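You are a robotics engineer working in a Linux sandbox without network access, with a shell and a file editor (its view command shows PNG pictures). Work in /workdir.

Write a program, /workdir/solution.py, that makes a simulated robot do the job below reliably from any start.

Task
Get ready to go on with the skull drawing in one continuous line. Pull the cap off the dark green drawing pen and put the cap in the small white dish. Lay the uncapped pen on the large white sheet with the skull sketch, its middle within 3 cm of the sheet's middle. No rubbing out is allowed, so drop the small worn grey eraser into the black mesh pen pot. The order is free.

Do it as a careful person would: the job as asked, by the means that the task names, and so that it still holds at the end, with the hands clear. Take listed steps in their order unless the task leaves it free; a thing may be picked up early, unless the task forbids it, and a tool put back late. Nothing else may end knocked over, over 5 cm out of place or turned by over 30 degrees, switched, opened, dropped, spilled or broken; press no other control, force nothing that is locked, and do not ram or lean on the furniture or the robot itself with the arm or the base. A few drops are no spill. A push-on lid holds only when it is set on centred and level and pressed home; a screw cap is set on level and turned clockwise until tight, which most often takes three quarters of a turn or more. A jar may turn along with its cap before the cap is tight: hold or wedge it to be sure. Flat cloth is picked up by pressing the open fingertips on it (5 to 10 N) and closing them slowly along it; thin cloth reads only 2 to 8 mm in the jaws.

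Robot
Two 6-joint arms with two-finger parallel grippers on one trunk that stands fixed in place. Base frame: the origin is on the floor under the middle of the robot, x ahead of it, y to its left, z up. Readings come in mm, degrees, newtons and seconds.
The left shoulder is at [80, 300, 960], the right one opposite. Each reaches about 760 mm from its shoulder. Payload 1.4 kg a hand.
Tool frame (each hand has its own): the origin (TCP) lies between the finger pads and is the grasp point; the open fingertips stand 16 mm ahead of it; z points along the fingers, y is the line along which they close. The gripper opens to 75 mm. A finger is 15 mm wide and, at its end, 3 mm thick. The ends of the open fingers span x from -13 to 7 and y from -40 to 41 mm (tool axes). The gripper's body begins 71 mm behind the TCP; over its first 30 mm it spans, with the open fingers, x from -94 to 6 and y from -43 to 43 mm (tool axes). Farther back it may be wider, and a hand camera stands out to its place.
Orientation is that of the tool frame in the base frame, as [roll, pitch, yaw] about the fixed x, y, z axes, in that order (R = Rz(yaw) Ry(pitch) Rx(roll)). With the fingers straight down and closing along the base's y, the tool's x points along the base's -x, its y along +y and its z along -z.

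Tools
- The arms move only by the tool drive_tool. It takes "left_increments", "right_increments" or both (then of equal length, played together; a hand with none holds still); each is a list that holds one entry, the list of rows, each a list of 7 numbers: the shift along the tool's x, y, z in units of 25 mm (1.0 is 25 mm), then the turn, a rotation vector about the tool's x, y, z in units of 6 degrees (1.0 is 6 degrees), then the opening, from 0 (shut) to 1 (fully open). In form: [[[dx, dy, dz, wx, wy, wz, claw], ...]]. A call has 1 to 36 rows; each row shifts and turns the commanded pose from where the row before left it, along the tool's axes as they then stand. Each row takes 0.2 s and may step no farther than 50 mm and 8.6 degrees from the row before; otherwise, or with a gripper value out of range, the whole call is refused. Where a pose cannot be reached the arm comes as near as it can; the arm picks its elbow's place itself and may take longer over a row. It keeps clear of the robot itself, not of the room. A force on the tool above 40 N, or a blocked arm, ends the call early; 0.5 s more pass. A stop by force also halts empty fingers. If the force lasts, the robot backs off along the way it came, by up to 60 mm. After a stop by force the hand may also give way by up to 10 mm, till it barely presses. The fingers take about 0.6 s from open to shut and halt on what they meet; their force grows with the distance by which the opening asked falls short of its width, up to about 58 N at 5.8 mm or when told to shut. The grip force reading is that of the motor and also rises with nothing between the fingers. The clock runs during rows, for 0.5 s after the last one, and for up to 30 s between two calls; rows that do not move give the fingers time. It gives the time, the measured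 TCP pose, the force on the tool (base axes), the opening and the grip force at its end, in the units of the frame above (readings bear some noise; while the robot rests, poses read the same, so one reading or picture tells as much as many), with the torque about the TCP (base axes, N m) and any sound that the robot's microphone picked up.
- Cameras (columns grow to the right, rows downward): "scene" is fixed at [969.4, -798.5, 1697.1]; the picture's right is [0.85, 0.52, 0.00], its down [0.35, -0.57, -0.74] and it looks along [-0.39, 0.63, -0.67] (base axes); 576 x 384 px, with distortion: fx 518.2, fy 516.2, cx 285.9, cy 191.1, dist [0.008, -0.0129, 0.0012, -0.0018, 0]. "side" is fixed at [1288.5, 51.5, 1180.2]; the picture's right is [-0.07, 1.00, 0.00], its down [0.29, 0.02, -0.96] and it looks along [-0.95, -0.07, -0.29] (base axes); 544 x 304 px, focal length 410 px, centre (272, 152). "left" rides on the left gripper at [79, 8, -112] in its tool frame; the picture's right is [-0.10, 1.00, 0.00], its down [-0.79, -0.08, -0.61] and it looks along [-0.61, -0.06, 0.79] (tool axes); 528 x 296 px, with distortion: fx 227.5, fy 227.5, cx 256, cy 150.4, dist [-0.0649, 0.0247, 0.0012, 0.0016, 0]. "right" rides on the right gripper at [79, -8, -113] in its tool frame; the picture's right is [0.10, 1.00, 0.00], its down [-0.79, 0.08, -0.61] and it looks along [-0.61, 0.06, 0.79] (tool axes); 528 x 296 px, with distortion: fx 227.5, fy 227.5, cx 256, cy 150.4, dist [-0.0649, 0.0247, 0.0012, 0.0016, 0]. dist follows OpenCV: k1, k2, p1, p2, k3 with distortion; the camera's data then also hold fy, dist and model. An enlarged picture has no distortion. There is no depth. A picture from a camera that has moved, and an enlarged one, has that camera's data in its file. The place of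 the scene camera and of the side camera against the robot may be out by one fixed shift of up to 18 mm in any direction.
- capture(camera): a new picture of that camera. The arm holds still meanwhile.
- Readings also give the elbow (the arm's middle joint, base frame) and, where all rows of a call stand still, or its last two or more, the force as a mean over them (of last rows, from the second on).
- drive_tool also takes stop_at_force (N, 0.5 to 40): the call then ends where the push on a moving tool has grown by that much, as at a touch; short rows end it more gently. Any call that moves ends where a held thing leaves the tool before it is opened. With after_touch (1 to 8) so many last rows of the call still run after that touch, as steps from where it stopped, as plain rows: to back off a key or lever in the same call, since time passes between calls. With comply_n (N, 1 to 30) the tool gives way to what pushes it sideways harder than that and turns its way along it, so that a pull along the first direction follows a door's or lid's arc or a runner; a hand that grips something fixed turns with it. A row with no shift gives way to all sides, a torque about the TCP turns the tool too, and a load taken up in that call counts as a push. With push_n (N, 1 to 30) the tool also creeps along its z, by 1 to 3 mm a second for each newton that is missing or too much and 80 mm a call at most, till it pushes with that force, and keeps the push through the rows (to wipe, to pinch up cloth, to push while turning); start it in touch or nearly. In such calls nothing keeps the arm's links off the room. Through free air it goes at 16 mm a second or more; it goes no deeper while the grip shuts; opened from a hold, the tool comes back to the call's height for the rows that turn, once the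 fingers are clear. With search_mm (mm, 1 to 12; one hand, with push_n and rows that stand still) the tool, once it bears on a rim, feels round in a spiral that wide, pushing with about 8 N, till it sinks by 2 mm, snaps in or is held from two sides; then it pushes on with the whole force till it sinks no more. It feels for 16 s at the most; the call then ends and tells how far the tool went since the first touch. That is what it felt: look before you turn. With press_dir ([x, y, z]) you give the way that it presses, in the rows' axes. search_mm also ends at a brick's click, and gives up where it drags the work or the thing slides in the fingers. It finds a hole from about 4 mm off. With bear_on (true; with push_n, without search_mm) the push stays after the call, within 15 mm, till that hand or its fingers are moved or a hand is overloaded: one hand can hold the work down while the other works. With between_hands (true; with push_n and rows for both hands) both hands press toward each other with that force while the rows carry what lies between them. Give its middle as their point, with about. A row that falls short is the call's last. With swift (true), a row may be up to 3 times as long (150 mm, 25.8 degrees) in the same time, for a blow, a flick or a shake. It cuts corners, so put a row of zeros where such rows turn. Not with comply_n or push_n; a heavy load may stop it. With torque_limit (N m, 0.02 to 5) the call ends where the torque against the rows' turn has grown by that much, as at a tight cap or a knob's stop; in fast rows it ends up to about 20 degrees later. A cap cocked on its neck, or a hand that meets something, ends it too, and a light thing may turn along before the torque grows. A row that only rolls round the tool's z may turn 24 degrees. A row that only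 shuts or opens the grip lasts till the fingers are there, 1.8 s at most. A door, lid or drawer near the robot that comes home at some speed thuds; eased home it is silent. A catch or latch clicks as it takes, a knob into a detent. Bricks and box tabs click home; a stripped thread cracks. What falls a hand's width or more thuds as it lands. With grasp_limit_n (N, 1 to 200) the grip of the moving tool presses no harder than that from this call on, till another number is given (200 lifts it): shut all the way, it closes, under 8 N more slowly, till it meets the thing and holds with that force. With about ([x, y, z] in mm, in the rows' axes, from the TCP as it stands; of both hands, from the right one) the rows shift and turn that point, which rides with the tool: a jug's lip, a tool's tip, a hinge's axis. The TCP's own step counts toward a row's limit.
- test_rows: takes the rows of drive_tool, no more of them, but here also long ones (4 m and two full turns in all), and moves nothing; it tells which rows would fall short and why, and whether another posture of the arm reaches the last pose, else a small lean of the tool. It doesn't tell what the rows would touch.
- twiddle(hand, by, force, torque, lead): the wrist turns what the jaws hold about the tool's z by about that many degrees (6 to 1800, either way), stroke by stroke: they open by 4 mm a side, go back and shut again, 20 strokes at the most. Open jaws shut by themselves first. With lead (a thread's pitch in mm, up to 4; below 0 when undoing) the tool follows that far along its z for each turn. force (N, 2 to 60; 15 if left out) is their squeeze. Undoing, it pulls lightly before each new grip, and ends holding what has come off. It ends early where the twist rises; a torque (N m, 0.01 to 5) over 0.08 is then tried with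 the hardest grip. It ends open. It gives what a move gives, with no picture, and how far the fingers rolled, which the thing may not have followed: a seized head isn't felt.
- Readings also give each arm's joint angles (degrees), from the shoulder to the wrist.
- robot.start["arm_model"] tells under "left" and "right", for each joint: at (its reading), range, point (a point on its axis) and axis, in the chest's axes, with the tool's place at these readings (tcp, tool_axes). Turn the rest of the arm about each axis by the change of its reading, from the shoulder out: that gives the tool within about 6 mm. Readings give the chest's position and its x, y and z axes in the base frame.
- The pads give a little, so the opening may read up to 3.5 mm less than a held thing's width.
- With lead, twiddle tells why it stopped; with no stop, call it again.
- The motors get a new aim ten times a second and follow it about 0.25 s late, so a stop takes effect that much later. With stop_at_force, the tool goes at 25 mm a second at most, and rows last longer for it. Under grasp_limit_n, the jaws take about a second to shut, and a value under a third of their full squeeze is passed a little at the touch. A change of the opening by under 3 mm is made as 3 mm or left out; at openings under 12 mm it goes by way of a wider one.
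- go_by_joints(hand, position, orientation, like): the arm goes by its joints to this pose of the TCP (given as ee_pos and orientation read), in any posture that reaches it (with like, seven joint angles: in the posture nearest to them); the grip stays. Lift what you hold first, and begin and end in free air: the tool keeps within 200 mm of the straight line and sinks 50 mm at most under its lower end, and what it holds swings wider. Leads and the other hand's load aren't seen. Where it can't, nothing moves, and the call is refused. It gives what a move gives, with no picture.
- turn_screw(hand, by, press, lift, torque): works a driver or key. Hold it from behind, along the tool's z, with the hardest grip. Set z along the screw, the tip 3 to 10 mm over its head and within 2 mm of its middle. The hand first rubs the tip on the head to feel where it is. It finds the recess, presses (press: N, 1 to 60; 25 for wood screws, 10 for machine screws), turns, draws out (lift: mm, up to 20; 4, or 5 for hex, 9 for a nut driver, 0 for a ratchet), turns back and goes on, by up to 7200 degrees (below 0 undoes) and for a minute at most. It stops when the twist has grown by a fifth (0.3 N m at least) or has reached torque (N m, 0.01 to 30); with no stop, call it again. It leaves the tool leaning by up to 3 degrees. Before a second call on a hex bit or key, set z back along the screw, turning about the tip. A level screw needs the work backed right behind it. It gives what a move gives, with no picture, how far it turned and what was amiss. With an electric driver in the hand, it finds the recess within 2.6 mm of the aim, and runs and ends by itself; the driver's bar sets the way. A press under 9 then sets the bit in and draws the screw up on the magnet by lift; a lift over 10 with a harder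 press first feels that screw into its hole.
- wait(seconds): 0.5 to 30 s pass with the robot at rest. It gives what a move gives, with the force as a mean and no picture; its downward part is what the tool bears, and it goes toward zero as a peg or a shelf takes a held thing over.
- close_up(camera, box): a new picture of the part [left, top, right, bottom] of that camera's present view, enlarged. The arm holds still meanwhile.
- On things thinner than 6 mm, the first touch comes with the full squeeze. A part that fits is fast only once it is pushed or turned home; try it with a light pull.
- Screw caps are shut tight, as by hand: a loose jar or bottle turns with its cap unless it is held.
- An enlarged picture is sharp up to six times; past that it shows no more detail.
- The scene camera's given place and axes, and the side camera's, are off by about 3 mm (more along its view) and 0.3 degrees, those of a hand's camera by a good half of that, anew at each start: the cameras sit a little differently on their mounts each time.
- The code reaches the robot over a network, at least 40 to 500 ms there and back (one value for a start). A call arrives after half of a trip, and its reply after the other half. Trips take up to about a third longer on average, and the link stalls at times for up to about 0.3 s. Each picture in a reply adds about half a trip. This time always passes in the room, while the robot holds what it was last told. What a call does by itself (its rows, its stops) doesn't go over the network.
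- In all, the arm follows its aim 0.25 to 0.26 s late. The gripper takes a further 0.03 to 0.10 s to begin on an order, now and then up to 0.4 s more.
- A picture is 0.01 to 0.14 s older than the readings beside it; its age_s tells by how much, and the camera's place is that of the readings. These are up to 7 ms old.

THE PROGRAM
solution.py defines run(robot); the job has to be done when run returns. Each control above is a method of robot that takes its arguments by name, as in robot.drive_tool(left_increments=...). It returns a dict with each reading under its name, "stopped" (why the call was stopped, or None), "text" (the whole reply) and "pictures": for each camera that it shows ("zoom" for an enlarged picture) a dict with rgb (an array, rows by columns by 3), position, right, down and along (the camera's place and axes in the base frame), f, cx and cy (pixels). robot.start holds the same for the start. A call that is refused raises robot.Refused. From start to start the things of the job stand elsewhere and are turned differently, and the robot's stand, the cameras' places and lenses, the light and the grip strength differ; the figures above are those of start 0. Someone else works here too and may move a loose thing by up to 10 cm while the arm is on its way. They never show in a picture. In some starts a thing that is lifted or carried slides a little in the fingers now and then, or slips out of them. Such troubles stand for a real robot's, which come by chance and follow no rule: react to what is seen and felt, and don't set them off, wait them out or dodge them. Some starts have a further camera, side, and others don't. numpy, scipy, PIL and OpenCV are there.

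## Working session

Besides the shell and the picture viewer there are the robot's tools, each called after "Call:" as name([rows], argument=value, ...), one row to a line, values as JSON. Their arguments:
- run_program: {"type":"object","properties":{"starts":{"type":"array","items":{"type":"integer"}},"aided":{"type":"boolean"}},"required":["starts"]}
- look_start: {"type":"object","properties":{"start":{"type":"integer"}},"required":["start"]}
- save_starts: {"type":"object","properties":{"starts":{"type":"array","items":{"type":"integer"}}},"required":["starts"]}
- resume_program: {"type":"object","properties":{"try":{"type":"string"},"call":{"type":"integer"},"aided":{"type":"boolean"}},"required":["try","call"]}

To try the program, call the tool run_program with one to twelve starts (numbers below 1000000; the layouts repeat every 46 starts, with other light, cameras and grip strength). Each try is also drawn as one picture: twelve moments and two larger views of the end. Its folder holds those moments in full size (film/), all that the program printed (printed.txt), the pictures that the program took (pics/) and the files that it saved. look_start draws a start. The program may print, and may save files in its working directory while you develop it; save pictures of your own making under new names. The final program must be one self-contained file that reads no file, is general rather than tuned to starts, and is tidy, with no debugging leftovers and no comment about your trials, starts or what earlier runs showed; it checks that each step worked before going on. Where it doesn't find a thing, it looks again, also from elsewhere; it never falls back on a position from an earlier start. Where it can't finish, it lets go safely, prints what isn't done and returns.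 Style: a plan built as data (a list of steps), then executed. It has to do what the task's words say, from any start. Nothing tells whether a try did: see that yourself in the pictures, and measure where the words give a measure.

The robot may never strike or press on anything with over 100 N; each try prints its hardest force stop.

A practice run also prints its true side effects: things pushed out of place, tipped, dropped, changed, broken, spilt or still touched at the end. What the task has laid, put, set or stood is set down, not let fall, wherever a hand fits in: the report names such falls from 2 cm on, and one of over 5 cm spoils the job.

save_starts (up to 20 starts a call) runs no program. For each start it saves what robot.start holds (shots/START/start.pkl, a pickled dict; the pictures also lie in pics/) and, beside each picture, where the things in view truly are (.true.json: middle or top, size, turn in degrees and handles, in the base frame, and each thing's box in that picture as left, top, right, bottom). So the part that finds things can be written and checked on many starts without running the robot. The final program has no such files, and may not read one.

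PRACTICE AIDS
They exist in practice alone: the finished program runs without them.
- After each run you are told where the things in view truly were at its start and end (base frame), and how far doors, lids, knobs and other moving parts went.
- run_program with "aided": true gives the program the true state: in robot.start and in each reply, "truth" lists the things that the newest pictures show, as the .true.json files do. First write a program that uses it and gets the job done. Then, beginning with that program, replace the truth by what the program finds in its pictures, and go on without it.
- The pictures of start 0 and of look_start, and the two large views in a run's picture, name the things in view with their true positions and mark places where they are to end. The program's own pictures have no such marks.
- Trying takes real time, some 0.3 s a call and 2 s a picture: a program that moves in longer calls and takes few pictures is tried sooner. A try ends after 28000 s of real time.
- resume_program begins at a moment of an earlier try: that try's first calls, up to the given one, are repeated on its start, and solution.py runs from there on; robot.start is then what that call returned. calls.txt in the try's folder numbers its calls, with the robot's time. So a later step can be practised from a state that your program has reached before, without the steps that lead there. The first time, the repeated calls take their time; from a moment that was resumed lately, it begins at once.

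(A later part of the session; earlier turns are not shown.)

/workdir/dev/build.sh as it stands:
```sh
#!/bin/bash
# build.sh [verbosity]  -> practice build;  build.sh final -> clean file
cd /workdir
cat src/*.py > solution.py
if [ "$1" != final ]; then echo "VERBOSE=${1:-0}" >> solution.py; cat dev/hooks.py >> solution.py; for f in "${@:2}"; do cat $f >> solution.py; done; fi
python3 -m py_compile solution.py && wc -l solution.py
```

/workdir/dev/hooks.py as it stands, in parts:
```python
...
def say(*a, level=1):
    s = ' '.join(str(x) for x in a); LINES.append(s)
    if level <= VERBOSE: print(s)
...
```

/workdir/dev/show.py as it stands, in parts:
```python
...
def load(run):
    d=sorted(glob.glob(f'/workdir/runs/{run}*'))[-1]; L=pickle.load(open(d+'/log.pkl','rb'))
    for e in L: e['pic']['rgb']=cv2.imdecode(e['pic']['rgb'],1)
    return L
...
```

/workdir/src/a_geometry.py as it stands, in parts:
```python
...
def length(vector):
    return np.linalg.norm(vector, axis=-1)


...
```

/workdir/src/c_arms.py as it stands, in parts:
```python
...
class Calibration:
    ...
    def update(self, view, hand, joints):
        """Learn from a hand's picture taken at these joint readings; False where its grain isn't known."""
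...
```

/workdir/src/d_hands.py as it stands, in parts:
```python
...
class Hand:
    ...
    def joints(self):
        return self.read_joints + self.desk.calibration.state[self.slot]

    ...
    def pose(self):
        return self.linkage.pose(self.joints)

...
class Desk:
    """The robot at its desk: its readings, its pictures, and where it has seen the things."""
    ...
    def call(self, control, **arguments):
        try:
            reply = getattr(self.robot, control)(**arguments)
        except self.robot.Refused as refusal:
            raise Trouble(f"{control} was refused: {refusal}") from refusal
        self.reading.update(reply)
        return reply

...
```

Call:
run_program(starts=[46,47,48,49,50,51,52,53,54,55,56,57], aided=true)

```text
start 46: the program ran to its end; ended at 130 s after 120 calls; force stops 0; side effects: none; picture: runs/014_start46/film.png
truly, at the start (base frame, mm): drawing pen middle [411.0, 12.0, 756.0], turned 133.0 degrees; mixing dish middle [247.0, 267.0, 765.0], turned -172.0 degrees; drawing sheet middle [639.0, 209.0, 750.0], its own corners [[390.0, 250.0, 750.0], [679.0, -42.0, 758.0], [890.0, 169.0, 754.0], [593.0, 465.0, 754.0]], 100% lying open; worn eraser middle [601.0, -166.0, 754.0], turned -173.0 degrees; pen pot middle [707.0, -190.0, 799.0], turned -112.0 degrees; blank sheet middle [441.0, 527.0, 750.0], its own corners [[262.0, 500.0, 750.0], [407.0, 349.0, 753.0], [620.0, 555.0, 757.0], [475.0, 706.0, 750.0]], 100% lying open; brown wrapping paper middle [297.0, 514.0, 752.0], its own corners [[133.0, 507.0, 750.0], [330.0, 389.0, 752.0], [475.0, 516.0, 753.0], [217.0, 689.0, 756.0]], 100% lying open; buff packing paper middle [318.0, 542.0, 752.0], its own corners [[117.0, 575.0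, 756.0], [341.0, 357.0, 760.0], [509.0, 515.0, 761.0], [286.0, 745.0, 756.0]], 100% lying open; pen cap middle [367.0, -27.0, 756.0], turned 133.0 degrees; white pastel pencil middle [640.0, 547.0, 754.0], turned -52.0 degrees; model skull middle [782.0, 496.0, 826.0], turned -5.0 degrees
truly, at the end (base frame, mm): drawing pen middle [634.0, 217.0, 756.0], turned -138.0 degrees; mixing dish middle [247.0, 266.0, 765.0], turned -173.0 degrees; drawing sheet middle [642.0, 209.0, 750.0], its own corners [[393.0, 250.0, 750.0], [681.0, -43.0, 758.0], [893.0, 167.0, 754.0], [596.0, 465.0, 754.0]], 100% lying open; worn eraser middle [714.0, -184.0, 758.0], turned 165.0 degrees; pen pot middle [707.0, -189.0, 799.0], turned -112.0 degrees; brown wrapping paper middle [297.0, 514.0, 752.0], its own corners [[133.0, 507.0, 750.0], [330.0, 389.0, 752.0], [475.0, 516.0, 753.0], [217.0, 689.0, 756.0]], 100% lying open; buff packing paper middle [318.0, 542.0, 752.0], its own corners [[117.0, 575.0, 756.0], [341.0, 357.0, 760.0], [509.0, 515.0, 761.0], [286.0, 745.0, 756.0]], 100% lying open; blank sheet middle [441.0, 527.0, 750.0], its own corners [[262.0, 500.0, 750.0], [407.0, 349.0, 753.0], [620.0, 555.0, 757.0], [475.0, 706.0, 750.0]], 100% lying open; pen cap middle [250.0, 266.0, 763.0], turned 178.0 degrees; white pastel pencil middle [640.0, 547.0, 754.0], turned -52.0 degrees; turntable plate middle [594.0, 764.0, 788.0], turned to -0.0 degrees (shut 0.0, open 360.0); model turntable middle [594.0, 764.0, 765.0], turned -45.0 degrees
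truly, parts that move: turntable plate turns from 0 (shut) to 360 (open) degrees: -0 at the start, -0 to -0 on the way, -0 at the end
The job is done.
calls 120 pics 51 cpu 13

start 47: the program ran to its end; ended at 126 s after 119 calls; force stops 0; side effects: none; picture: runs/014_start47/film.png
truly, at the start (base frame, mm): drawing pen middle [411.0, 12.0, 756.0], turned 133.0 degrees; mixing dish middle [219.0, 141.0, 765.0], turned 150.0 degrees; drawing sheet middle [639.0, 209.0, 750.0], its own corners [[390.0, 250.0, 750.0], [679.0, -42.0, 758.0], [890.0, 169.0, 754.0], [593.0, 465.0, 754.0]], 100% lying open; worn eraser middle [508.0, -81.0, 754.0], turned 14.0 degrees; pen pot middle [600.0, -188.0, 799.0], turned -178.0 degrees; blank sheet middle [441.0, 527.0, 750.0], its own corners [[262.0, 500.0, 750.0], [407.0, 349.0, 753.0], [620.0, 555.0, 757.0], [475.0, 706.0, 750.0]], 100% lying open; brown wrapping paper middle [297.0, 514.0, 752.0], its own corners [[133.0, 507.0, 750.0], [330.0, 389.0, 752.0], [475.0, 516.0, 753.0], [217.0, 689.0, 756.0]], 100% lying open; buff packing paper middle [318.0, 542.0, 752.0], its own corners [[117.0, 575.0, 756.0], [341.0, 357.0, 760.0], [509.0, 515.0, 761.0], [286.0, 745.0, 756.0]], 100% lying open; pen cap middle [367.0, -27.0, 756.0], turned 133.0 degrees; white pastel pencil middle [640.0, 547.0, 754.0], turned -52.0 degrees; model skull middle [782.0, 496.0, 826.0], turned -5.0 degrees
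truly, at the end (base frame, mm): drawing pen middle [639.0, 210.0, 756.0], turned -129.0 degrees; mixing dish middle [219.0, 142.0, 765.0], turned 149.0 degrees; drawing sheet middle [643.0, 214.0, 750.0], its own corners [[394.0, 256.0, 750.0], [681.0, -37.0, 758.0], [894.0, 172.0, 754.0], [598.0, 470.0, 754.0]], 100% lying open; worn eraser middle [598.0, -166.0, 765.0], turned -166.0 degrees; pen pot middle [600.0, -188.0, 799.0], turned -178.0 degrees; brown wrapping paper middle [297.0, 514.0, 752.0], its own corners [[133.0, 507.0, 750.0], [330.0, 389.0, 752.0], [475.0, 516.0, 753.0], [217.0, 689.0, 756.0]], 100% lying open; buff packing paper middle [318.0, 542.0, 752.0], its own corners [[117.0, 575.0, 756.0], [341.0, 357.0, 760.0], [509.0, 515.0, 761.0], [286.0, 745.0, 756.0]], 100% lying open; blank sheet middle [441.0, 527.0, 750.0], its own corners [[262.0, 500.0, 750.0], [407.0, 349.0, 753.0], [620.0, 555.0, 757.0], [475.0, 706.0, 750.0]], 100% lying open; pen cap middle [223.0, 149.0, 763.0], turned -171.0 degrees; white pastel pencil middle [640.0, 547.0, 754.0], turned -52.0 degrees; turntable plate middle [594.0, 764.0, 788.0], turned to -0.0 degrees (shut 0.0, open 360.0)
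truly, parts that move: turntable plate turns from 0 (shut) to 360 (open) degrees: -0 at the start, -0 to -0 on the way, -0 at the end
The job is done.
calls 119 pics 52 cpu 14

start 48: the program ran to its end; ended at 130 s after 116 calls; force stops 0; side effects: none; picture: runs/014_start48/film.png
truly, at the start (base frame, mm): drawing pen middle [447.0, 48.0, 756.0], turned 133.0 degrees; mixing dish middle [250.0, 248.0, 765.0], turned -131.0 degrees; drawing sheet middle [674.0, 245.0, 750.0], its own corners [[425.0, 285.0, 750.0], [714.0, -7.0, 758.0], [925.0, 204.0, 754.0], [628.0, 501.0, 754.0]], 100% lying open; worn eraser middle [416.0, -84.0, 754.0], turned -88.0 degrees; pen pot middle [688.0, -128.0, 799.0], turned -85.0 degrees; brown wrapping paper middle [333.0, 550.0, 752.0], its own corners [[169.0, 543.0, 750.0], [365.0, 424.0, 752.0], [510.0, 551.0, 753.0], [252.0, 724.0, 756.0]], 100% lying open; blank sheet middle [477.0, 563.0, 750.0], its own corners [[297.0, 535.0, 750.0], [443.0, 384.0, 753.0], [656.0, 591.0, 757.0], [510.0, 741.0, 750.0]], 100% lying open; buff packing paper middle [354.0, 578.0, 752.0], its own corners [[152.0, 611.0, 756.0], [377.0, 392.0, 760.0], [545.0, 550.0, 761.0], [321.0, 780.0, 756.0]], 100% lying open; pen cap middle [402.0, 9.0, 756.0], turned 133.0 degrees; white pastel pencil middle [675.0, 582.0, 754.0], turned -52.0 degrees
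truly, at the end (base frame, mm): drawing pen middle [663.0, 242.0, 756.0], turned -109.0 degrees; mixing dish middle [250.0, 248.0, 765.0], turned -131.0 degrees; drawing sheet middle [674.0, 251.0, 750.0], its own corners [[426.0, 295.0, 750.0], [710.0, -1.0, 758.0], [924.0, 206.0, 754.0], [632.0, 507.0, 754.0]], 100% lying open; worn eraser middle [674.0, -147.0, 758.0], turned 20.0 degrees; pen pot middle [688.0, -128.0, 799.0], turned -85.0 degrees; brown wrapping paper middle [333.0, 550.0, 752.0], its own corners [[169.0, 543.0, 750.0], [365.0, 424.0, 752.0], [510.0, 551.0, 753.0], [252.0, 724.0, 756.0]], 100% lying open; buff packing paper middle [354.0, 578.0, 752.0], its own corners [[152.0, 611.0, 756.0], [377.0, 392.0, 760.0], [545.0, 550.0, 761.0], [321.0, 780.0, 756.0]], 100% lying open; blank sheet middle [477.0, 563.0, 750.0], its own corners [[297.0, 535.0, 750.0], [443.0, 384.0, 753.0], [656.0, 591.0, 757.0], [510.0, 741.0, 750.0]], 100% lying open; pen cap middle [250.0, 252.0, 763.0], turned -171.0 degrees; white pastel pencil middle [675.0, 582.0, 754.0], turned -52.0 degrees
The job is done.
calls 116 pics 50 cpu 13

start 49: the program ran to its end; ended at 127 s after 115 calls; force stops 0; side effects: none; picture: runs/014_start49/film.png
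truly, at the start (base frame, mm): drawing pen middle [376.0, 48.0, 756.0], turned 133.0 degrees; mixing dish middle [249.0, 139.0, 765.0], turned -82.0 degrees; drawing sheet middle [603.0, 245.0, 750.0], its own corners [[354.0, 285.0, 750.0], [643.0, -7.0, 758.0], [854.0, 204.0, 754.0], [557.0, 501.0, 754.0]], 100% lying open; worn eraser middle [545.0, -215.0, 754.0], turned -117.0 degrees; pen pot middle [510.0, -78.0, 799.0], turned -175.0 degrees; blank sheet middle [406.0, 563.0, 750.0], its own corners [[226.0, 535.0, 750.0], [372.0, 384.0, 753.0], [585.0, 591.0, 757.0], [440.0, 741.0, 750.0]], 100% lying open; brown wrapping paper middle [262.0, 550.0, 752.0], its own corners [[98.0, 543.0, 750.0], [294.0, 424.0, 752.0], [439.0, 551.0, 753.0], [181.0, 724.0, 756.0]], 100% lying open; pen cap middle [332.0, 9.0, 756.0], turned 133.0 degrees; buff packing paper middle [283.0, 578.0, 752.0], its own corners [[81.0, 611.0, 756.0], [306.0, 392.0, 760.0], [474.0, 550.0, 761.0], [251.0, 780.0, 756.0]], 100% lying open; white pastel pencil middle [605.0, 582.0, 754.0], turned -52.0 degrees; ink bottle cap middle [809.0, 341.0, 803.0], turned -25.0 degrees; ink bottle middle [809.0, 341.0, 778.0], turned -25.0 degrees; model skull middle [747.0, 531.0, 826.0], turned -5.0 degrees
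truly, at the end (base frame, mm): drawing pen middle [599.0, 245.0, 756.0], turned -152.0 degrees; mixing dish middle [249.0, 139.0, 765.0], turned -82.0 degrees; drawing sheet middle [598.0, 242.0, 750.0], its own corners [[349.0, 280.0, 750.0], [640.0, -9.0, 758.0], [849.0, 203.0, 754.0], [550.0, 497.0, 754.0]], 100% lying open; worn eraser middle [513.0, -76.0, 758.0], turned -97.0 degrees; pen pot middle [510.0, -78.0, 799.0], turned -175.0 degrees; brown wrapping paper middle [262.0, 550.0, 752.0], its own corners [[98.0, 543.0, 750.0], [294.0, 424.0, 752.0], [439.0, 551.0, 753.0], [181.0, 724.0, 756.0]], 100% lying open; buff packing paper middle [283.0, 578.0, 752.0], its own corners [[81.0, 611.0, 756.0], [306.0, 392.0, 760.0], [474.0, 550.0, 761.0], [251.0, 780.0, 756.0]], 100% lying open; blank sheet middle [406.0, 563.0, 750.0], its own corners [[226.0, 535.0, 750.0], [372.0, 384.0, 753.0], [585.0, 591.0, 757.0], [440.0, 741.0, 750.0]], 100% lying open; white pastel pencil middle [605.0, 582.0, 754.0], turned -52.0 degrees; pen cap middle [250.0, 145.0, 763.0], turned -172.0 degrees; turntable plate middle [559.0, 799.0, 788.0], turned to -0.0 degrees (shut 0.0, open 360.0)
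truly, parts that move: turntable plate turns from 0 (shut) to 360 (open) degrees: -0 at the start, -0 to -0 on the way, -0 at the end
The job is done.
calls 115 pics 50 cpu 13

start 50: the program ran to its end; ended at 123 s after 115 calls; force stops 0; side effects: none; picture: runs/014_start50/film.png
truly, at the start (base frame, mm): drawing pen middle [411.0, 12.0, 756.0], turned 133.0 degrees; mixing dish middle [301.0, 132.0, 765.0], turned -87.0 degrees; drawing sheet middle [639.0, 209.0, 750.0], its own corners [[390.0, 250.0, 750.0], [679.0, -42.0, 758.0], [890.0, 169.0, 754.0], [593.0, 465.0, 754.0]], 100% lying open; worn eraser middle [473.0, -228.0, 754.0], turned -149.0 degrees; pen pot middle [512.0, -99.0, 799.0], turned 143.0 degrees; blank sheet middle [441.0, 527.0, 750.0], its own corners [[262.0, 500.0, 750.0], [407.0, 349.0, 753.0], [620.0, 555.0, 757.0], [475.0, 706.0, 750.0]], 100% lying open; brown wrapping paper middle [297.0, 514.0, 752.0], its own corners [[133.0, 507.0, 750.0], [330.0, 389.0, 752.0], [475.0, 516.0, 753.0], [217.0, 689.0, 756.0]], 100% lying open; buff packing paper middle [318.0, 542.0, 752.0], its own corners [[117.0, 575.0, 756.0], [341.0, 357.0, 760.0], [509.0, 515.0, 761.0], [286.0, 745.0, 756.0]], 100% lying open; pen cap middle [367.0, -27.0, 756.0], turned 133.0 degrees; white pastel pencil middle [640.0, 547.0, 754.0], turned -52.0 degrees; model skull middle [782.0, 496.0, 826.0], turned -5.0 degrees
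truly, at the end (base frame, mm): drawing pen middle [635.0, 208.0, 756.0], turned -130.0 degrees; mixing dish middle [301.0, 132.0, 765.0], turned -88.0 degrees; drawing sheet middle [639.0, 211.0, 750.0], its own corners [[390.0, 251.0, 750.0], [679.0, -41.0, 758.0], [890.0, 171.0, 754.0], [592.0, 467.0, 754.0]], 100% lying open; worn eraser middle [515.0, -96.0, 758.0], turned -157.0 degrees; pen pot middle [512.0, -99.0, 799.0], turned 143.0 degrees; brown wrapping paper middle [297.0, 514.0, 752.0], its own corners [[133.0, 507.0, 750.0], [330.0, 389.0, 752.0], [475.0, 516.0, 753.0], [217.0, 689.0, 756.0]], 100% lying open; buff packing paper middle [318.0, 542.0, 752.0], its own corners [[117.0, 575.0, 756.0], [341.0, 357.0, 760.0], [509.0, 515.0, 761.0], [286.0, 745.0, 756.0]], 100% lying open; blank sheet middle [441.0, 527.0, 750.0], its own corners [[262.0, 500.0, 750.0], [407.0, 349.0, 753.0], [620.0, 555.0, 757.0], [475.0, 706.0, 750.0]], 100% lying open; pen cap middle [307.0, 134.0, 763.0], turned 178.0 degrees; white pastel pencil middle [640.0, 547.0, 754.0], turned -52.0 degrees; turntable plate middle [594.0, 764.0, 788.0], turned to -0.0 degrees (shut 0.0, open 360.0)
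truly, parts that move: turntable plate turns from 0 (shut) to 360 (open) degrees: -0 at the start, -0 to -0 on the way, -0 at the end
The job is done.
calls 115 pics 51 cpu 13

start 51: the program ran to its end; ended at 173 s after 120 calls; force stops 0; side effects: none; picture: runs/014_start51/film.png
truly, at the start (base frame, mm): drawing pen middle [411.0, 12.0, 756.0], turned 133.0 degrees; mixing dish middle [327.0, 144.0, 765.0], turned -149.0 degrees; drawing sheet middle [639.0, 209.0, 750.0], its own corners [[390.0, 250.0, 750.0], [679.0, -42.0, 758.0], [890.0, 169.0, 754.0], [593.0, 465.0, 754.0]], 100% lying open; worn eraser middle [474.0, -40.0, 754.0], turned 167.0 degrees; pen pot middle [657.0, -170.0, 799.0], turned -3.0 degrees; blank sheet middle [441.0, 527.0, 750.0], its own corners [[262.0, 500.0, 750.0], [407.0, 349.0, 753.0], [620.0, 555.0, 757.0], [475.0, 706.0, 750.0]], 100% lying open; brown wrapping paper middle [297.0, 514.0, 752.0], its own corners [[133.0, 507.0, 750.0], [330.0, 389.0, 752.0], [475.0, 516.0, 753.0], [217.0, 689.0, 756.0]], 100% lying open; buff packing paper middle [318.0, 542.0, 752.0], its own corners [[117.0, 575.0, 756.0], [341.0, 357.0, 760.0], [509.0, 515.0, 761.0], [286.0, 745.0, 756.0]], 100% lying open; pen cap middle [367.0, -27.0, 756.0], turned 133.0 degrees; white pastel pencil middle [640.0, 547.0, 754.0], turned -52.0 degrees; model skull middle [782.0, 496.0, 826.0], turned -5.0 degrees
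truly, at the end (base frame, mm): drawing pen middle [637.0, 208.0, 756.0], turned -128.0 degrees; mixing dish middle [327.0, 144.0, 765.0], turned -149.0 degrees; drawing sheet middle [642.0, 214.0, 750.0], its own corners [[393.0, 256.0, 750.0], [680.0, -38.0, 758.0], [893.0, 171.0, 754.0], [597.0, 470.0, 754.0]], 100% lying open; worn eraser middle [672.0, -185.0, 758.0], turned -132.0 degrees; pen pot middle [657.0, -170.0, 799.0], turned -3.0 degrees; brown wrapping paper middle [297.0, 514.0, 752.0], its own corners [[133.0, 507.0, 750.0], [330.0, 389.0, 752.0], [475.0, 516.0, 753.0], [217.0, 689.0, 756.0]], 100% lying open; buff packing paper middle [318.0, 542.0, 752.0], its own corners [[117.0, 575.0, 756.0], [341.0, 357.0, 760.0], [509.0, 515.0, 761.0], [286.0, 745.0, 756.0]], 100% lying open; blank sheet middle [441.0, 527.0, 750.0], its own corners [[262.0, 500.0, 750.0], [407.0, 349.0, 753.0], [620.0, 555.0, 757.0], [475.0, 706.0, 750.0]], 100% lying open; pen cap middle [327.0, 151.0, 763.0], turned 171.0 degrees; white pastel pencil middle [640.0, 547.0, 754.0], turned -52.0 degrees; turntable plate middle [594.0, 764.0, 788.0], turned to -0.0 degrees (shut 0.0, open 360.0)
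truly, parts that move: turntable plate turns from 0 (shut) to 360 (open) degrees: -0 at the start, -0 to -0 on the way, -0 at the end
The job is done.
calls 120 pics 51 cpu 13

start 52: the program ran to its end; ended at 144 s after 117 calls; force stops 0; side effects: none; picture: runs/014_start52/film.png
truly, at the start (base frame, mm): drawing pen middle [411.0, 12.0, 756.0], turned 133.0 degrees; mixing dish middle [402.0, 99.0, 765.0], turned -60.0 degrees; drawing sheet middle [639.0, 209.0, 750.0], its own corners [[390.0, 250.0, 750.0], [679.0, -42.0, 758.0], [890.0, 169.0, 754.0], [593.0, 465.0, 754.0]], 100% lying open; worn eraser middle [360.0, -128.0, 754.0], turned -109.0 degrees; pen pot middle [630.0, -170.0, 799.0], turned 24.0 degrees; blank sheet middle [441.0, 527.0, 750.0], its own corners [[262.0, 500.0, 750.0], [407.0, 349.0, 753.0], [620.0, 555.0, 757.0], [475.0, 706.0, 750.0]], 100% lying open; brown wrapping paper middle [297.0, 514.0, 752.0], its own corners [[133.0, 507.0, 750.0], [330.0, 389.0, 752.0], [475.0, 516.0, 753.0], [217.0, 689.0, 756.0]], 100% lying open; buff packing paper middle [318.0, 542.0, 752.0], its own corners [[117.0, 575.0, 756.0], [341.0, 357.0, 760.0], [509.0, 515.0, 761.0], [286.0, 745.0, 756.0]], 100% lying open; pen cap middle [367.0, -27.0, 756.0], turned 133.0 degrees; white pastel pencil middle [640.0, 547.0, 754.0], turned -52.0 degrees; model skull middle [782.0, 496.0, 826.0], turned -5.0 degrees
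truly, at the end (base frame, mm): drawing pen middle [638.0, 210.0, 756.0], turned -142.0 degrees; mixing dish middle [402.0, 99.0, 765.0], turned -61.0 degrees; drawing sheet middle [635.0, 206.0, 750.0], its own corners [[386.0, 244.0, 750.0], [678.0, -45.0, 758.0], [887.0, 168.0, 754.0], [587.0, 462.0, 754.0]], 100% lying open; worn eraser middle [643.0, -161.0, 763.0], turned 150.0 degrees; pen pot middle [630.0, -170.0, 799.0], turned 24.0 degrees; brown wrapping paper middle [297.0, 514.0, 752.0], its own corners [[133.0, 507.0, 750.0], [330.0, 389.0, 752.0], [475.0, 516.0, 753.0], [217.0, 689.0, 756.0]], 100% lying open; buff packing paper middle [318.0, 542.0, 752.0], its own corners [[117.0, 575.0, 756.0], [341.0, 357.0, 760.0], [509.0, 515.0, 761.0], [286.0, 745.0, 756.0]], 100% lying open; blank sheet middle [441.0, 527.0, 750.0], its own corners [[262.0, 500.0, 750.0], [407.0, 349.0, 753.0], [620.0, 555.0, 757.0], [475.0, 706.0, 750.0]], 100% lying open; white pastel pencil middle [640.0, 547.0, 754.0], turned -52.0 degrees; pen cap middle [403.0, 104.0, 763.0], turned 173.0 degrees; turntable plate middle [594.0, 764.0, 788.0], turned to -0.0 degrees (shut 0.0, open 360.0)
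truly, parts that move: turntable plate turns from 0 (shut) to 360 (open) degrees: -0 at the start, -0 to -0 on the way, -0 at the end
The job is done.
calls 117 pics 50 cpu 13

start 53: the program ran to its end; ended at 177 s after 123 calls; force stops 0; side effects: none; picture: runs/014_start53/film.png
truly, at the start (base frame, mm): drawing pen middle [376.0, 48.0, 756.0], turned 133.0 degrees; mixing dish middle [346.0, 197.0, 765.0], turned 176.0 degrees; drawing sheet middle [603.0, 245.0, 750.0], its own corners [[354.0, 285.0, 750.0], [643.0, -7.0, 758.0], [854.0, 204.0, 754.0], [557.0, 501.0, 754.0]], 100% lying open; worn eraser middle [530.0, -234.0, 754.0], turned 131.0 degrees; pen pot middle [596.0, -107.0, 799.0], turned 158.0 degrees; blank sheet middle [406.0, 563.0, 750.0], its own corners [[226.0, 535.0, 750.0], [372.0, 384.0, 753.0], [585.0, 591.0, 757.0], [440.0, 741.0, 750.0]], 100% lying open; brown wrapping paper middle [262.0, 550.0, 752.0], its own corners [[98.0, 543.0, 750.0], [294.0, 424.0, 752.0], [439.0, 551.0, 753.0], [181.0, 724.0, 756.0]], 100% lying open; buff packing paper middle [283.0, 578.0, 752.0], its own corners [[81.0, 611.0, 756.0], [306.0, 392.0, 760.0], [474.0, 550.0, 761.0], [251.0, 780.0, 756.0]], 100% lying open; pen cap middle [332.0, 9.0, 756.0], turned 133.0 degrees; white pastel pencil middle [605.0, 582.0, 754.0], turned -52.0 degrees; ink bottle cap middle [809.0, 341.0, 803.0], turned -25.0 degrees; model skull middle [747.0, 531.0, 826.0], turned -5.0 degrees; ink bottle middle [809.0, 341.0, 778.0], turned -25.0 degrees
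truly, at the end (base frame, mm): drawing pen middle [609.0, 236.0, 756.0], turned -148.0 degrees; mixing dish middle [346.0, 197.0, 765.0], turned 176.0 degrees; drawing sheet middle [604.0, 245.0, 750.0], its own corners [[356.0, 285.0, 750.0], [644.0, -7.0, 758.0], [856.0, 204.0, 754.0], [558.0, 501.0, 754.0]], 100% lying open; worn eraser middle [617.0, -109.0, 762.0], turned -65.0 degrees; pen pot middle [596.0, -107.0, 799.0], turned 158.0 degrees; brown wrapping paper middle [262.0, 550.0, 752.0], its own corners [[98.0, 543.0, 750.0], [294.0, 424.0, 752.0], [439.0, 551.0, 753.0], [181.0, 724.0, 756.0]], 100% lying open; buff packing paper middle [283.0, 578.0, 752.0], its own corners [[81.0, 611.0, 756.0], [306.0, 392.0, 760.0], [474.0, 550.0, 761.0], [251.0, 780.0, 756.0]], 100% lying open; blank sheet middle [406.0, 563.0, 750.0], its own corners [[226.0, 535.0, 750.0], [372.0, 384.0, 753.0], [585.0, 591.0, 757.0], [440.0, 741.0, 750.0]], 100% lying open; pen cap middle [348.0, 202.0, 763.0], turned 167.0 degrees; white pastel pencil middle [605.0, 582.0, 754.0], turned -52.0 degrees; turntable plate middle [559.0, 799.0, 788.0], turned to -0.0 degrees (shut 0.0, open 360.0)
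truly, parts that move: turntable plate turns from 0 (shut) to 360 (open) degrees: -0 at the start, -0 to -0 on the way, -0 at the end
!! call 20 take the eraser is no longer where it was
The job is done.
calls 123 pics 56 cpu 15

start 54: the program ran to its end; ended at 131 s after 124 calls; force stops 0; side effects: none; picture: runs/014_start54/film.png
truly, at the start (base frame, mm): drawing pen middle [411.0, 12.0, 756.0], turned 133.0 degrees; mixing dish middle [383.0, 109.0, 765.0], turned 75.0 degrees; drawing sheet middle [639.0, 209.0, 750.0], its own corners [[390.0, 250.0, 750.0], [679.0, -42.0, 758.0], [890.0, 169.0, 754.0], [593.0, 465.0, 754.0]], 100% lying open; worn eraser middle [649.0, -129.0, 754.0], turned 151.0 degrees; pen pot middle [675.0, -228.0, 799.0], turned 142.0 degrees; blank sheet middle [441.0, 527.0, 750.0], its own corners [[262.0, 500.0, 750.0], [407.0, 349.0, 753.0], [620.0, 555.0, 757.0], [475.0, 706.0, 750.0]], 100% lying open; brown wrapping paper middle [297.0, 514.0, 752.0], its own corners [[133.0, 507.0, 750.0], [330.0, 389.0, 752.0], [475.0, 516.0, 753.0], [217.0, 689.0, 756.0]], 100% lying open; buff packing paper middle [318.0, 542.0, 752.0], its own corners [[117.0, 575.0, 756.0], [341.0, 357.0, 760.0], [509.0, 515.0, 761.0], [286.0, 745.0, 756.0]], 100% lying open; pen cap middle [367.0, -27.0, 756.0], turned 133.0 degrees; white pastel pencil middle [640.0, 547.0, 754.0], turned -52.0 degrees; model skull middle [782.0, 496.0, 826.0], turned -5.0 degrees
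truly, at the end (base frame, mm): drawing pen middle [639.0, 203.0, 756.0], turned -130.0 degrees; mixing dish middle [383.0, 109.0, 765.0], turned 75.0 degrees; drawing sheet middle [635.0, 206.0, 750.0], its own corners [[386.0, 245.0, 750.0], [676.0, -46.0, 758.0], [886.0, 166.0, 754.0], [588.0, 461.0, 754.0]], 100% lying open; worn eraser middle [671.0, -230.0, 758.0], turned 146.0 degrees; pen pot middle [675.0, -228.0, 799.0], turned 142.0 degrees; brown wrapping paper middle [297.0, 514.0, 752.0], its own corners [[133.0, 507.0, 750.0], [330.0, 389.0, 752.0], [475.0, 516.0, 753.0], [217.0, 689.0, 756.0]], 100% lying open; buff packing paper middle [318.0, 542.0, 752.0], its own corners [[117.0, 575.0, 756.0], [341.0, 357.0, 760.0], [509.0, 515.0, 761.0], [286.0, 745.0, 756.0]], 100% lying open; blank sheet middle [441.0, 527.0, 750.0], its own corners [[262.0, 500.0, 750.0], [407.0, 349.0, 753.0], [620.0, 555.0, 757.0], [475.0, 706.0, 750.0]], 100% lying open; white pastel pencil middle [640.0, 547.0, 754.0], turned -52.0 degrees; pen cap middle [385.0, 112.0, 763.0], turned 178.0 degrees; turntable plate middle [594.0, 764.0, 788.0], turned to -0.0 degrees (shut 0.0, open 360.0)
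truly, parts that move: turntable plate turns from 0 (shut) to 360 (open) degrees: -0 at the start, -0 to -0 on the way, -0 at the end
The job is done.
calls 124 pics 50 cpu 13

start 55: the program ran to its end; ended at 147 s after 115 calls; force stops 0; side effects: none; picture: runs/014_start55/film.png
truly, at the start (base frame, mm): drawing pen middle [447.0, 48.0, 756.0], turned 133.0 degrees; mixing dish middle [403.0, 208.0, 765.0], turned -95.0 degrees; drawing sheet middle [674.0, 245.0, 750.0], its own corners [[425.0, 285.0, 750.0], [714.0, -7.0, 758.0], [925.0, 204.0, 754.0], [628.0, 501.0, 754.0]], 100% lying open; worn eraser middle [486.0, -9.0, 754.0], turned -54.0 degrees; pen pot middle [600.0, -9.0, 799.0], turned -26.0 degrees; brown wrapping paper middle [333.0, 550.0, 752.0], its own corners [[169.0, 543.0, 750.0], [365.0, 424.0, 752.0], [510.0, 551.0, 753.0], [252.0, 724.0, 756.0]], 100% lying open; blank sheet middle [477.0, 563.0, 750.0], its own corners [[297.0, 535.0, 750.0], [443.0, 384.0, 753.0], [656.0, 591.0, 757.0], [510.0, 741.0, 750.0]], 100% lying open; buff packing paper middle [354.0, 578.0, 752.0], its own corners [[152.0, 611.0, 756.0], [377.0, 392.0, 760.0], [545.0, 550.0, 761.0], [321.0, 780.0, 756.0]], 100% lying open; pen cap middle [402.0, 9.0, 756.0], turned 133.0 degrees; white pastel pencil middle [675.0, 582.0, 754.0], turned -52.0 degrees
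truly, at the end (base frame, mm): drawing pen middle [673.0, 252.0, 756.0], turned -97.0 degrees; mixing dish middle [403.0, 208.0, 765.0], turned -95.0 degrees; drawing sheet middle [675.0, 249.0, 750.0], its own corners [[426.0, 290.0, 750.0], [714.0, -2.0, 758.0], [926.0, 208.0, 754.0], [629.0, 505.0, 754.0]], 100% lying open; worn eraser middle [611.0, 11.0, 765.0], turned -180.0 degrees; pen pot middle [600.0, -9.0, 799.0], turned -26.0 degrees; brown wrapping paper middle [333.0, 550.0, 752.0], its own corners [[169.0, 543.0, 750.0], [365.0, 424.0, 752.0], [510.0, 551.0, 753.0], [252.0, 724.0, 756.0]], 100% lying open; buff packing paper middle [354.0, 578.0, 752.0], its own corners [[152.0, 611.0, 756.0], [377.0, 392.0, 760.0], [545.0, 550.0, 761.0], [321.0, 780.0, 756.0]], 100% lying open; blank sheet middle [477.0, 563.0, 750.0], its own corners [[297.0, 535.0, 750.0], [443.0, 384.0, 753.0], [656.0, 591.0, 757.0], [510.0, 741.0, 750.0]], 100% lying open; pen cap middle [407.0, 211.0, 763.0], turned 159.0 degrees; white pastel pencil middle [675.0, 582.0, 754.0], turned -52.0 degrees
The job is done.
calls 115 pics 50 cpu 12

start 56: the program ran to its end; ended at 135 s after 122 calls; force stops 0; side effects: none; picture: runs/014_start56/film.png
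truly, at the start (base frame, mm): drawing pen middle [447.0, 48.0, 756.0], turned 133.0 degrees; mixing dish middle [313.0, 197.0, 765.0], turned 63.0 degrees; drawing sheet middle [674.0, 245.0, 750.0], its own corners [[425.0, 285.0, 750.0], [714.0, -7.0, 758.0], [925.0, 204.0, 754.0], [628.0, 501.0, 754.0]], 100% lying open; worn eraser middle [563.0, 43.0, 754.0], turned 177.0 degrees; pen pot middle [610.0, -167.0, 799.0], turned -122.0 degrees; brown wrapping paper middle [333.0, 550.0, 752.0], its own corners [[169.0, 543.0, 750.0], [365.0, 424.0, 752.0], [510.0, 551.0, 753.0], [252.0, 724.0, 756.0]], 100% lying open; blank sheet middle [477.0, 563.0, 750.0], its own corners [[297.0, 535.0, 750.0], [443.0, 384.0, 753.0], [656.0, 591.0, 757.0], [510.0, 741.0, 750.0]], 100% lying open; buff packing paper middle [354.0, 578.0, 752.0], its own corners [[152.0, 611.0, 756.0], [377.0, 392.0, 760.0], [545.0, 550.0, 761.0], [321.0, 780.0, 756.0]], 100% lying open; pen cap middle [402.0, 9.0, 756.0], turned 133.0 degrees; white pastel pencil middle [675.0, 582.0, 754.0], turned -52.0 degrees
truly, at the end (base frame, mm): drawing pen middle [670.0, 240.0, 756.0], turned -111.0 degrees; mixing dish middle [313.0, 197.0, 765.0], turned 63.0 degrees; drawing sheet middle [675.0, 250.0, 750.0], its own corners [[426.0, 293.0, 750.0], [713.0, -1.0, 758.0], [925.0, 208.0, 754.0], [631.0, 506.0, 754.0]], 100% lying open; worn eraser middle [605.0, -170.0, 758.0], turned 146.0 degrees; pen pot middle [610.0, -167.0, 799.0], turned -121.0 degrees; brown wrapping paper middle [333.0, 550.0, 752.0], its own corners [[169.0, 543.0, 750.0], [365.0, 424.0, 752.0], [510.0, 551.0, 753.0], [252.0, 724.0, 756.0]], 100% lying open; buff packing paper middle [354.0, 578.0, 752.0], its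 own corners [[152.0, 611.0, 756.0], [377.0, 392.0, 760.0], [545.0, 550.0, 761.0], [321.0, 780.0, 756.0]], 100% lying open; blank sheet middle [477.0, 563.0, 750.0], its own corners [[297.0, 535.0, 750.0], [443.0, 384.0, 753.0], [656.0, 591.0, 757.0], [510.0, 741.0, 750.0]], 100% lying open; pen cap middle [312.0, 197.0, 763.0], turned -172.0 degrees; white pastel pencil middle [675.0, 582.0, 754.0], turned -52.0 degrees
The job is done.
calls 122 pics 51 cpu 13

start 57: the program ran to its end; ended at 130 s after 118 calls; force stops 0; side effects: none; picture: runs/014_start57/film.png
truly, at the start (base frame, mm): drawing pen middle [447.0, 48.0, 756.0], turned 133.0 degrees; mixing dish middle [278.0, 162.0, 765.0], turned 134.0 degrees; drawing sheet middle [674.0, 245.0, 750.0], its own corners [[425.0, 285.0, 750.0], [714.0, -7.0, 758.0], [925.0, 204.0, 754.0], [628.0, 501.0, 754.0]], 100% lying open; worn eraser middle [585.0, -35.0, 754.0], turned -9.0 degrees; pen pot middle [609.0, -152.0, 799.0], turned -96.0 degrees; brown wrapping paper middle [333.0, 550.0, 752.0], its own corners [[169.0, 543.0, 750.0], [365.0, 424.0, 752.0], [510.0, 551.0, 753.0], [252.0, 724.0, 756.0]], 100% lying open; blank sheet middle [477.0, 563.0, 750.0], its own corners [[297.0, 535.0, 750.0], [443.0, 384.0, 753.0], [656.0, 591.0, 757.0], [510.0, 741.0, 750.0]], 100% lying open; buff packing paper middle [354.0, 578.0, 752.0], its own corners [[152.0, 611.0, 756.0], [377.0, 392.0, 760.0], [545.0, 550.0, 761.0], [321.0, 780.0, 756.0]], 100% lying open; pen cap middle [402.0, 9.0, 756.0], turned 133.0 degrees; white pastel pencil middle [675.0, 582.0, 754.0], turned -52.0 degrees
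truly, at the end (base frame, mm): drawing pen middle [667.0, 248.0, 756.0], turned -99.0 degrees; mixing dish middle [278.0, 162.0, 765.0], turned 134.0 degrees; drawing sheet middle [678.0, 249.0, 750.0], its own corners [[430.0, 294.0, 750.0], [713.0, -3.0, 758.0], [928.0, 203.0, 754.0], [637.0, 506.0, 754.0]], 100% lying open; worn eraser middle [604.0, -165.0, 758.0], turned 20.0 degrees; pen pot middle [607.0, -153.0, 799.0], turned -95.0 degrees; brown wrapping paper middle [333.0, 550.0, 752.0], its own corners [[169.0, 543.0, 750.0], [365.0, 424.0, 752.0], [510.0, 551.0, 753.0], [252.0, 724.0, 756.0]], 100% lying open; buff packing paper middle [354.0, 578.0, 752.0], its own corners [[152.0, 611.0, 756.0], [377.0, 392.0, 760.0], [545.0, 550.0, 761.0], [321.0, 780.0, 756.0]], 100% lying open; blank sheet middle [477.0, 563.0, 750.0], its own corners [[297.0, 535.0, 750.0], [443.0, 384.0, 753.0], [656.0, 591.0, 757.0], [510.0, 741.0, 750.0]], 100% lying open; pen cap middle [279.0, 167.0, 763.0], turned -171.0 degrees; white pastel pencil middle [675.0, 582.0, 754.0], turned -52.0 degrees
The job is done.
calls 118 pics 50 cpu 12
```

```bash
cd /workdir; cat > dev/fault.py <<'E'

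# ============ practice: injected drops
FAULT = {}
_drive = Desk.drive
def drive(self, paths, keep_lag):
    if not FAULT:
        rng = np.random.default_rng(int(abs(self.robot.start['pictures']['scene']['position'][0]) * 10) + globals().get('SALT', 0))
        FAULT.update({n: rng.uniform(*r) for n, r in globals().get('DROPS', {'eraser': (.45, .95), 'pen': (.1, .9), 'cap': (.1, .95)}).items()})
        FAULT['x'] = 0
    for hand, path in paths.items():
        if hand.load and hand.load.name in FAULT and len(paths) == 1 and not keep_lag and length((hand.linkage.pose(path[-1])[0] - hand.pose[0])[:2]) > 50:
            f = FAULT.pop(hand.load.name); k = max(1, int(f * len(path)))
            _drive(self, {hand: path[:k]}, keep_lag)
            say('!! injected drop of', hand.load.name, 'at', hand.pose[0], level=0)
            self.call('drive_tool', **{hand.name + '_increments': [[[0] * 6 + [.6]] * 3 + [[0] * 7] * 2]})
            return _drive(self, {hand: hand.joints[None]}, keep_lag)
    return _drive(self, paths, keep_lag)
Desk.drive = drive
E
dev/build.sh 0 dev/fault.py
```

```text
1529 solution.py
```

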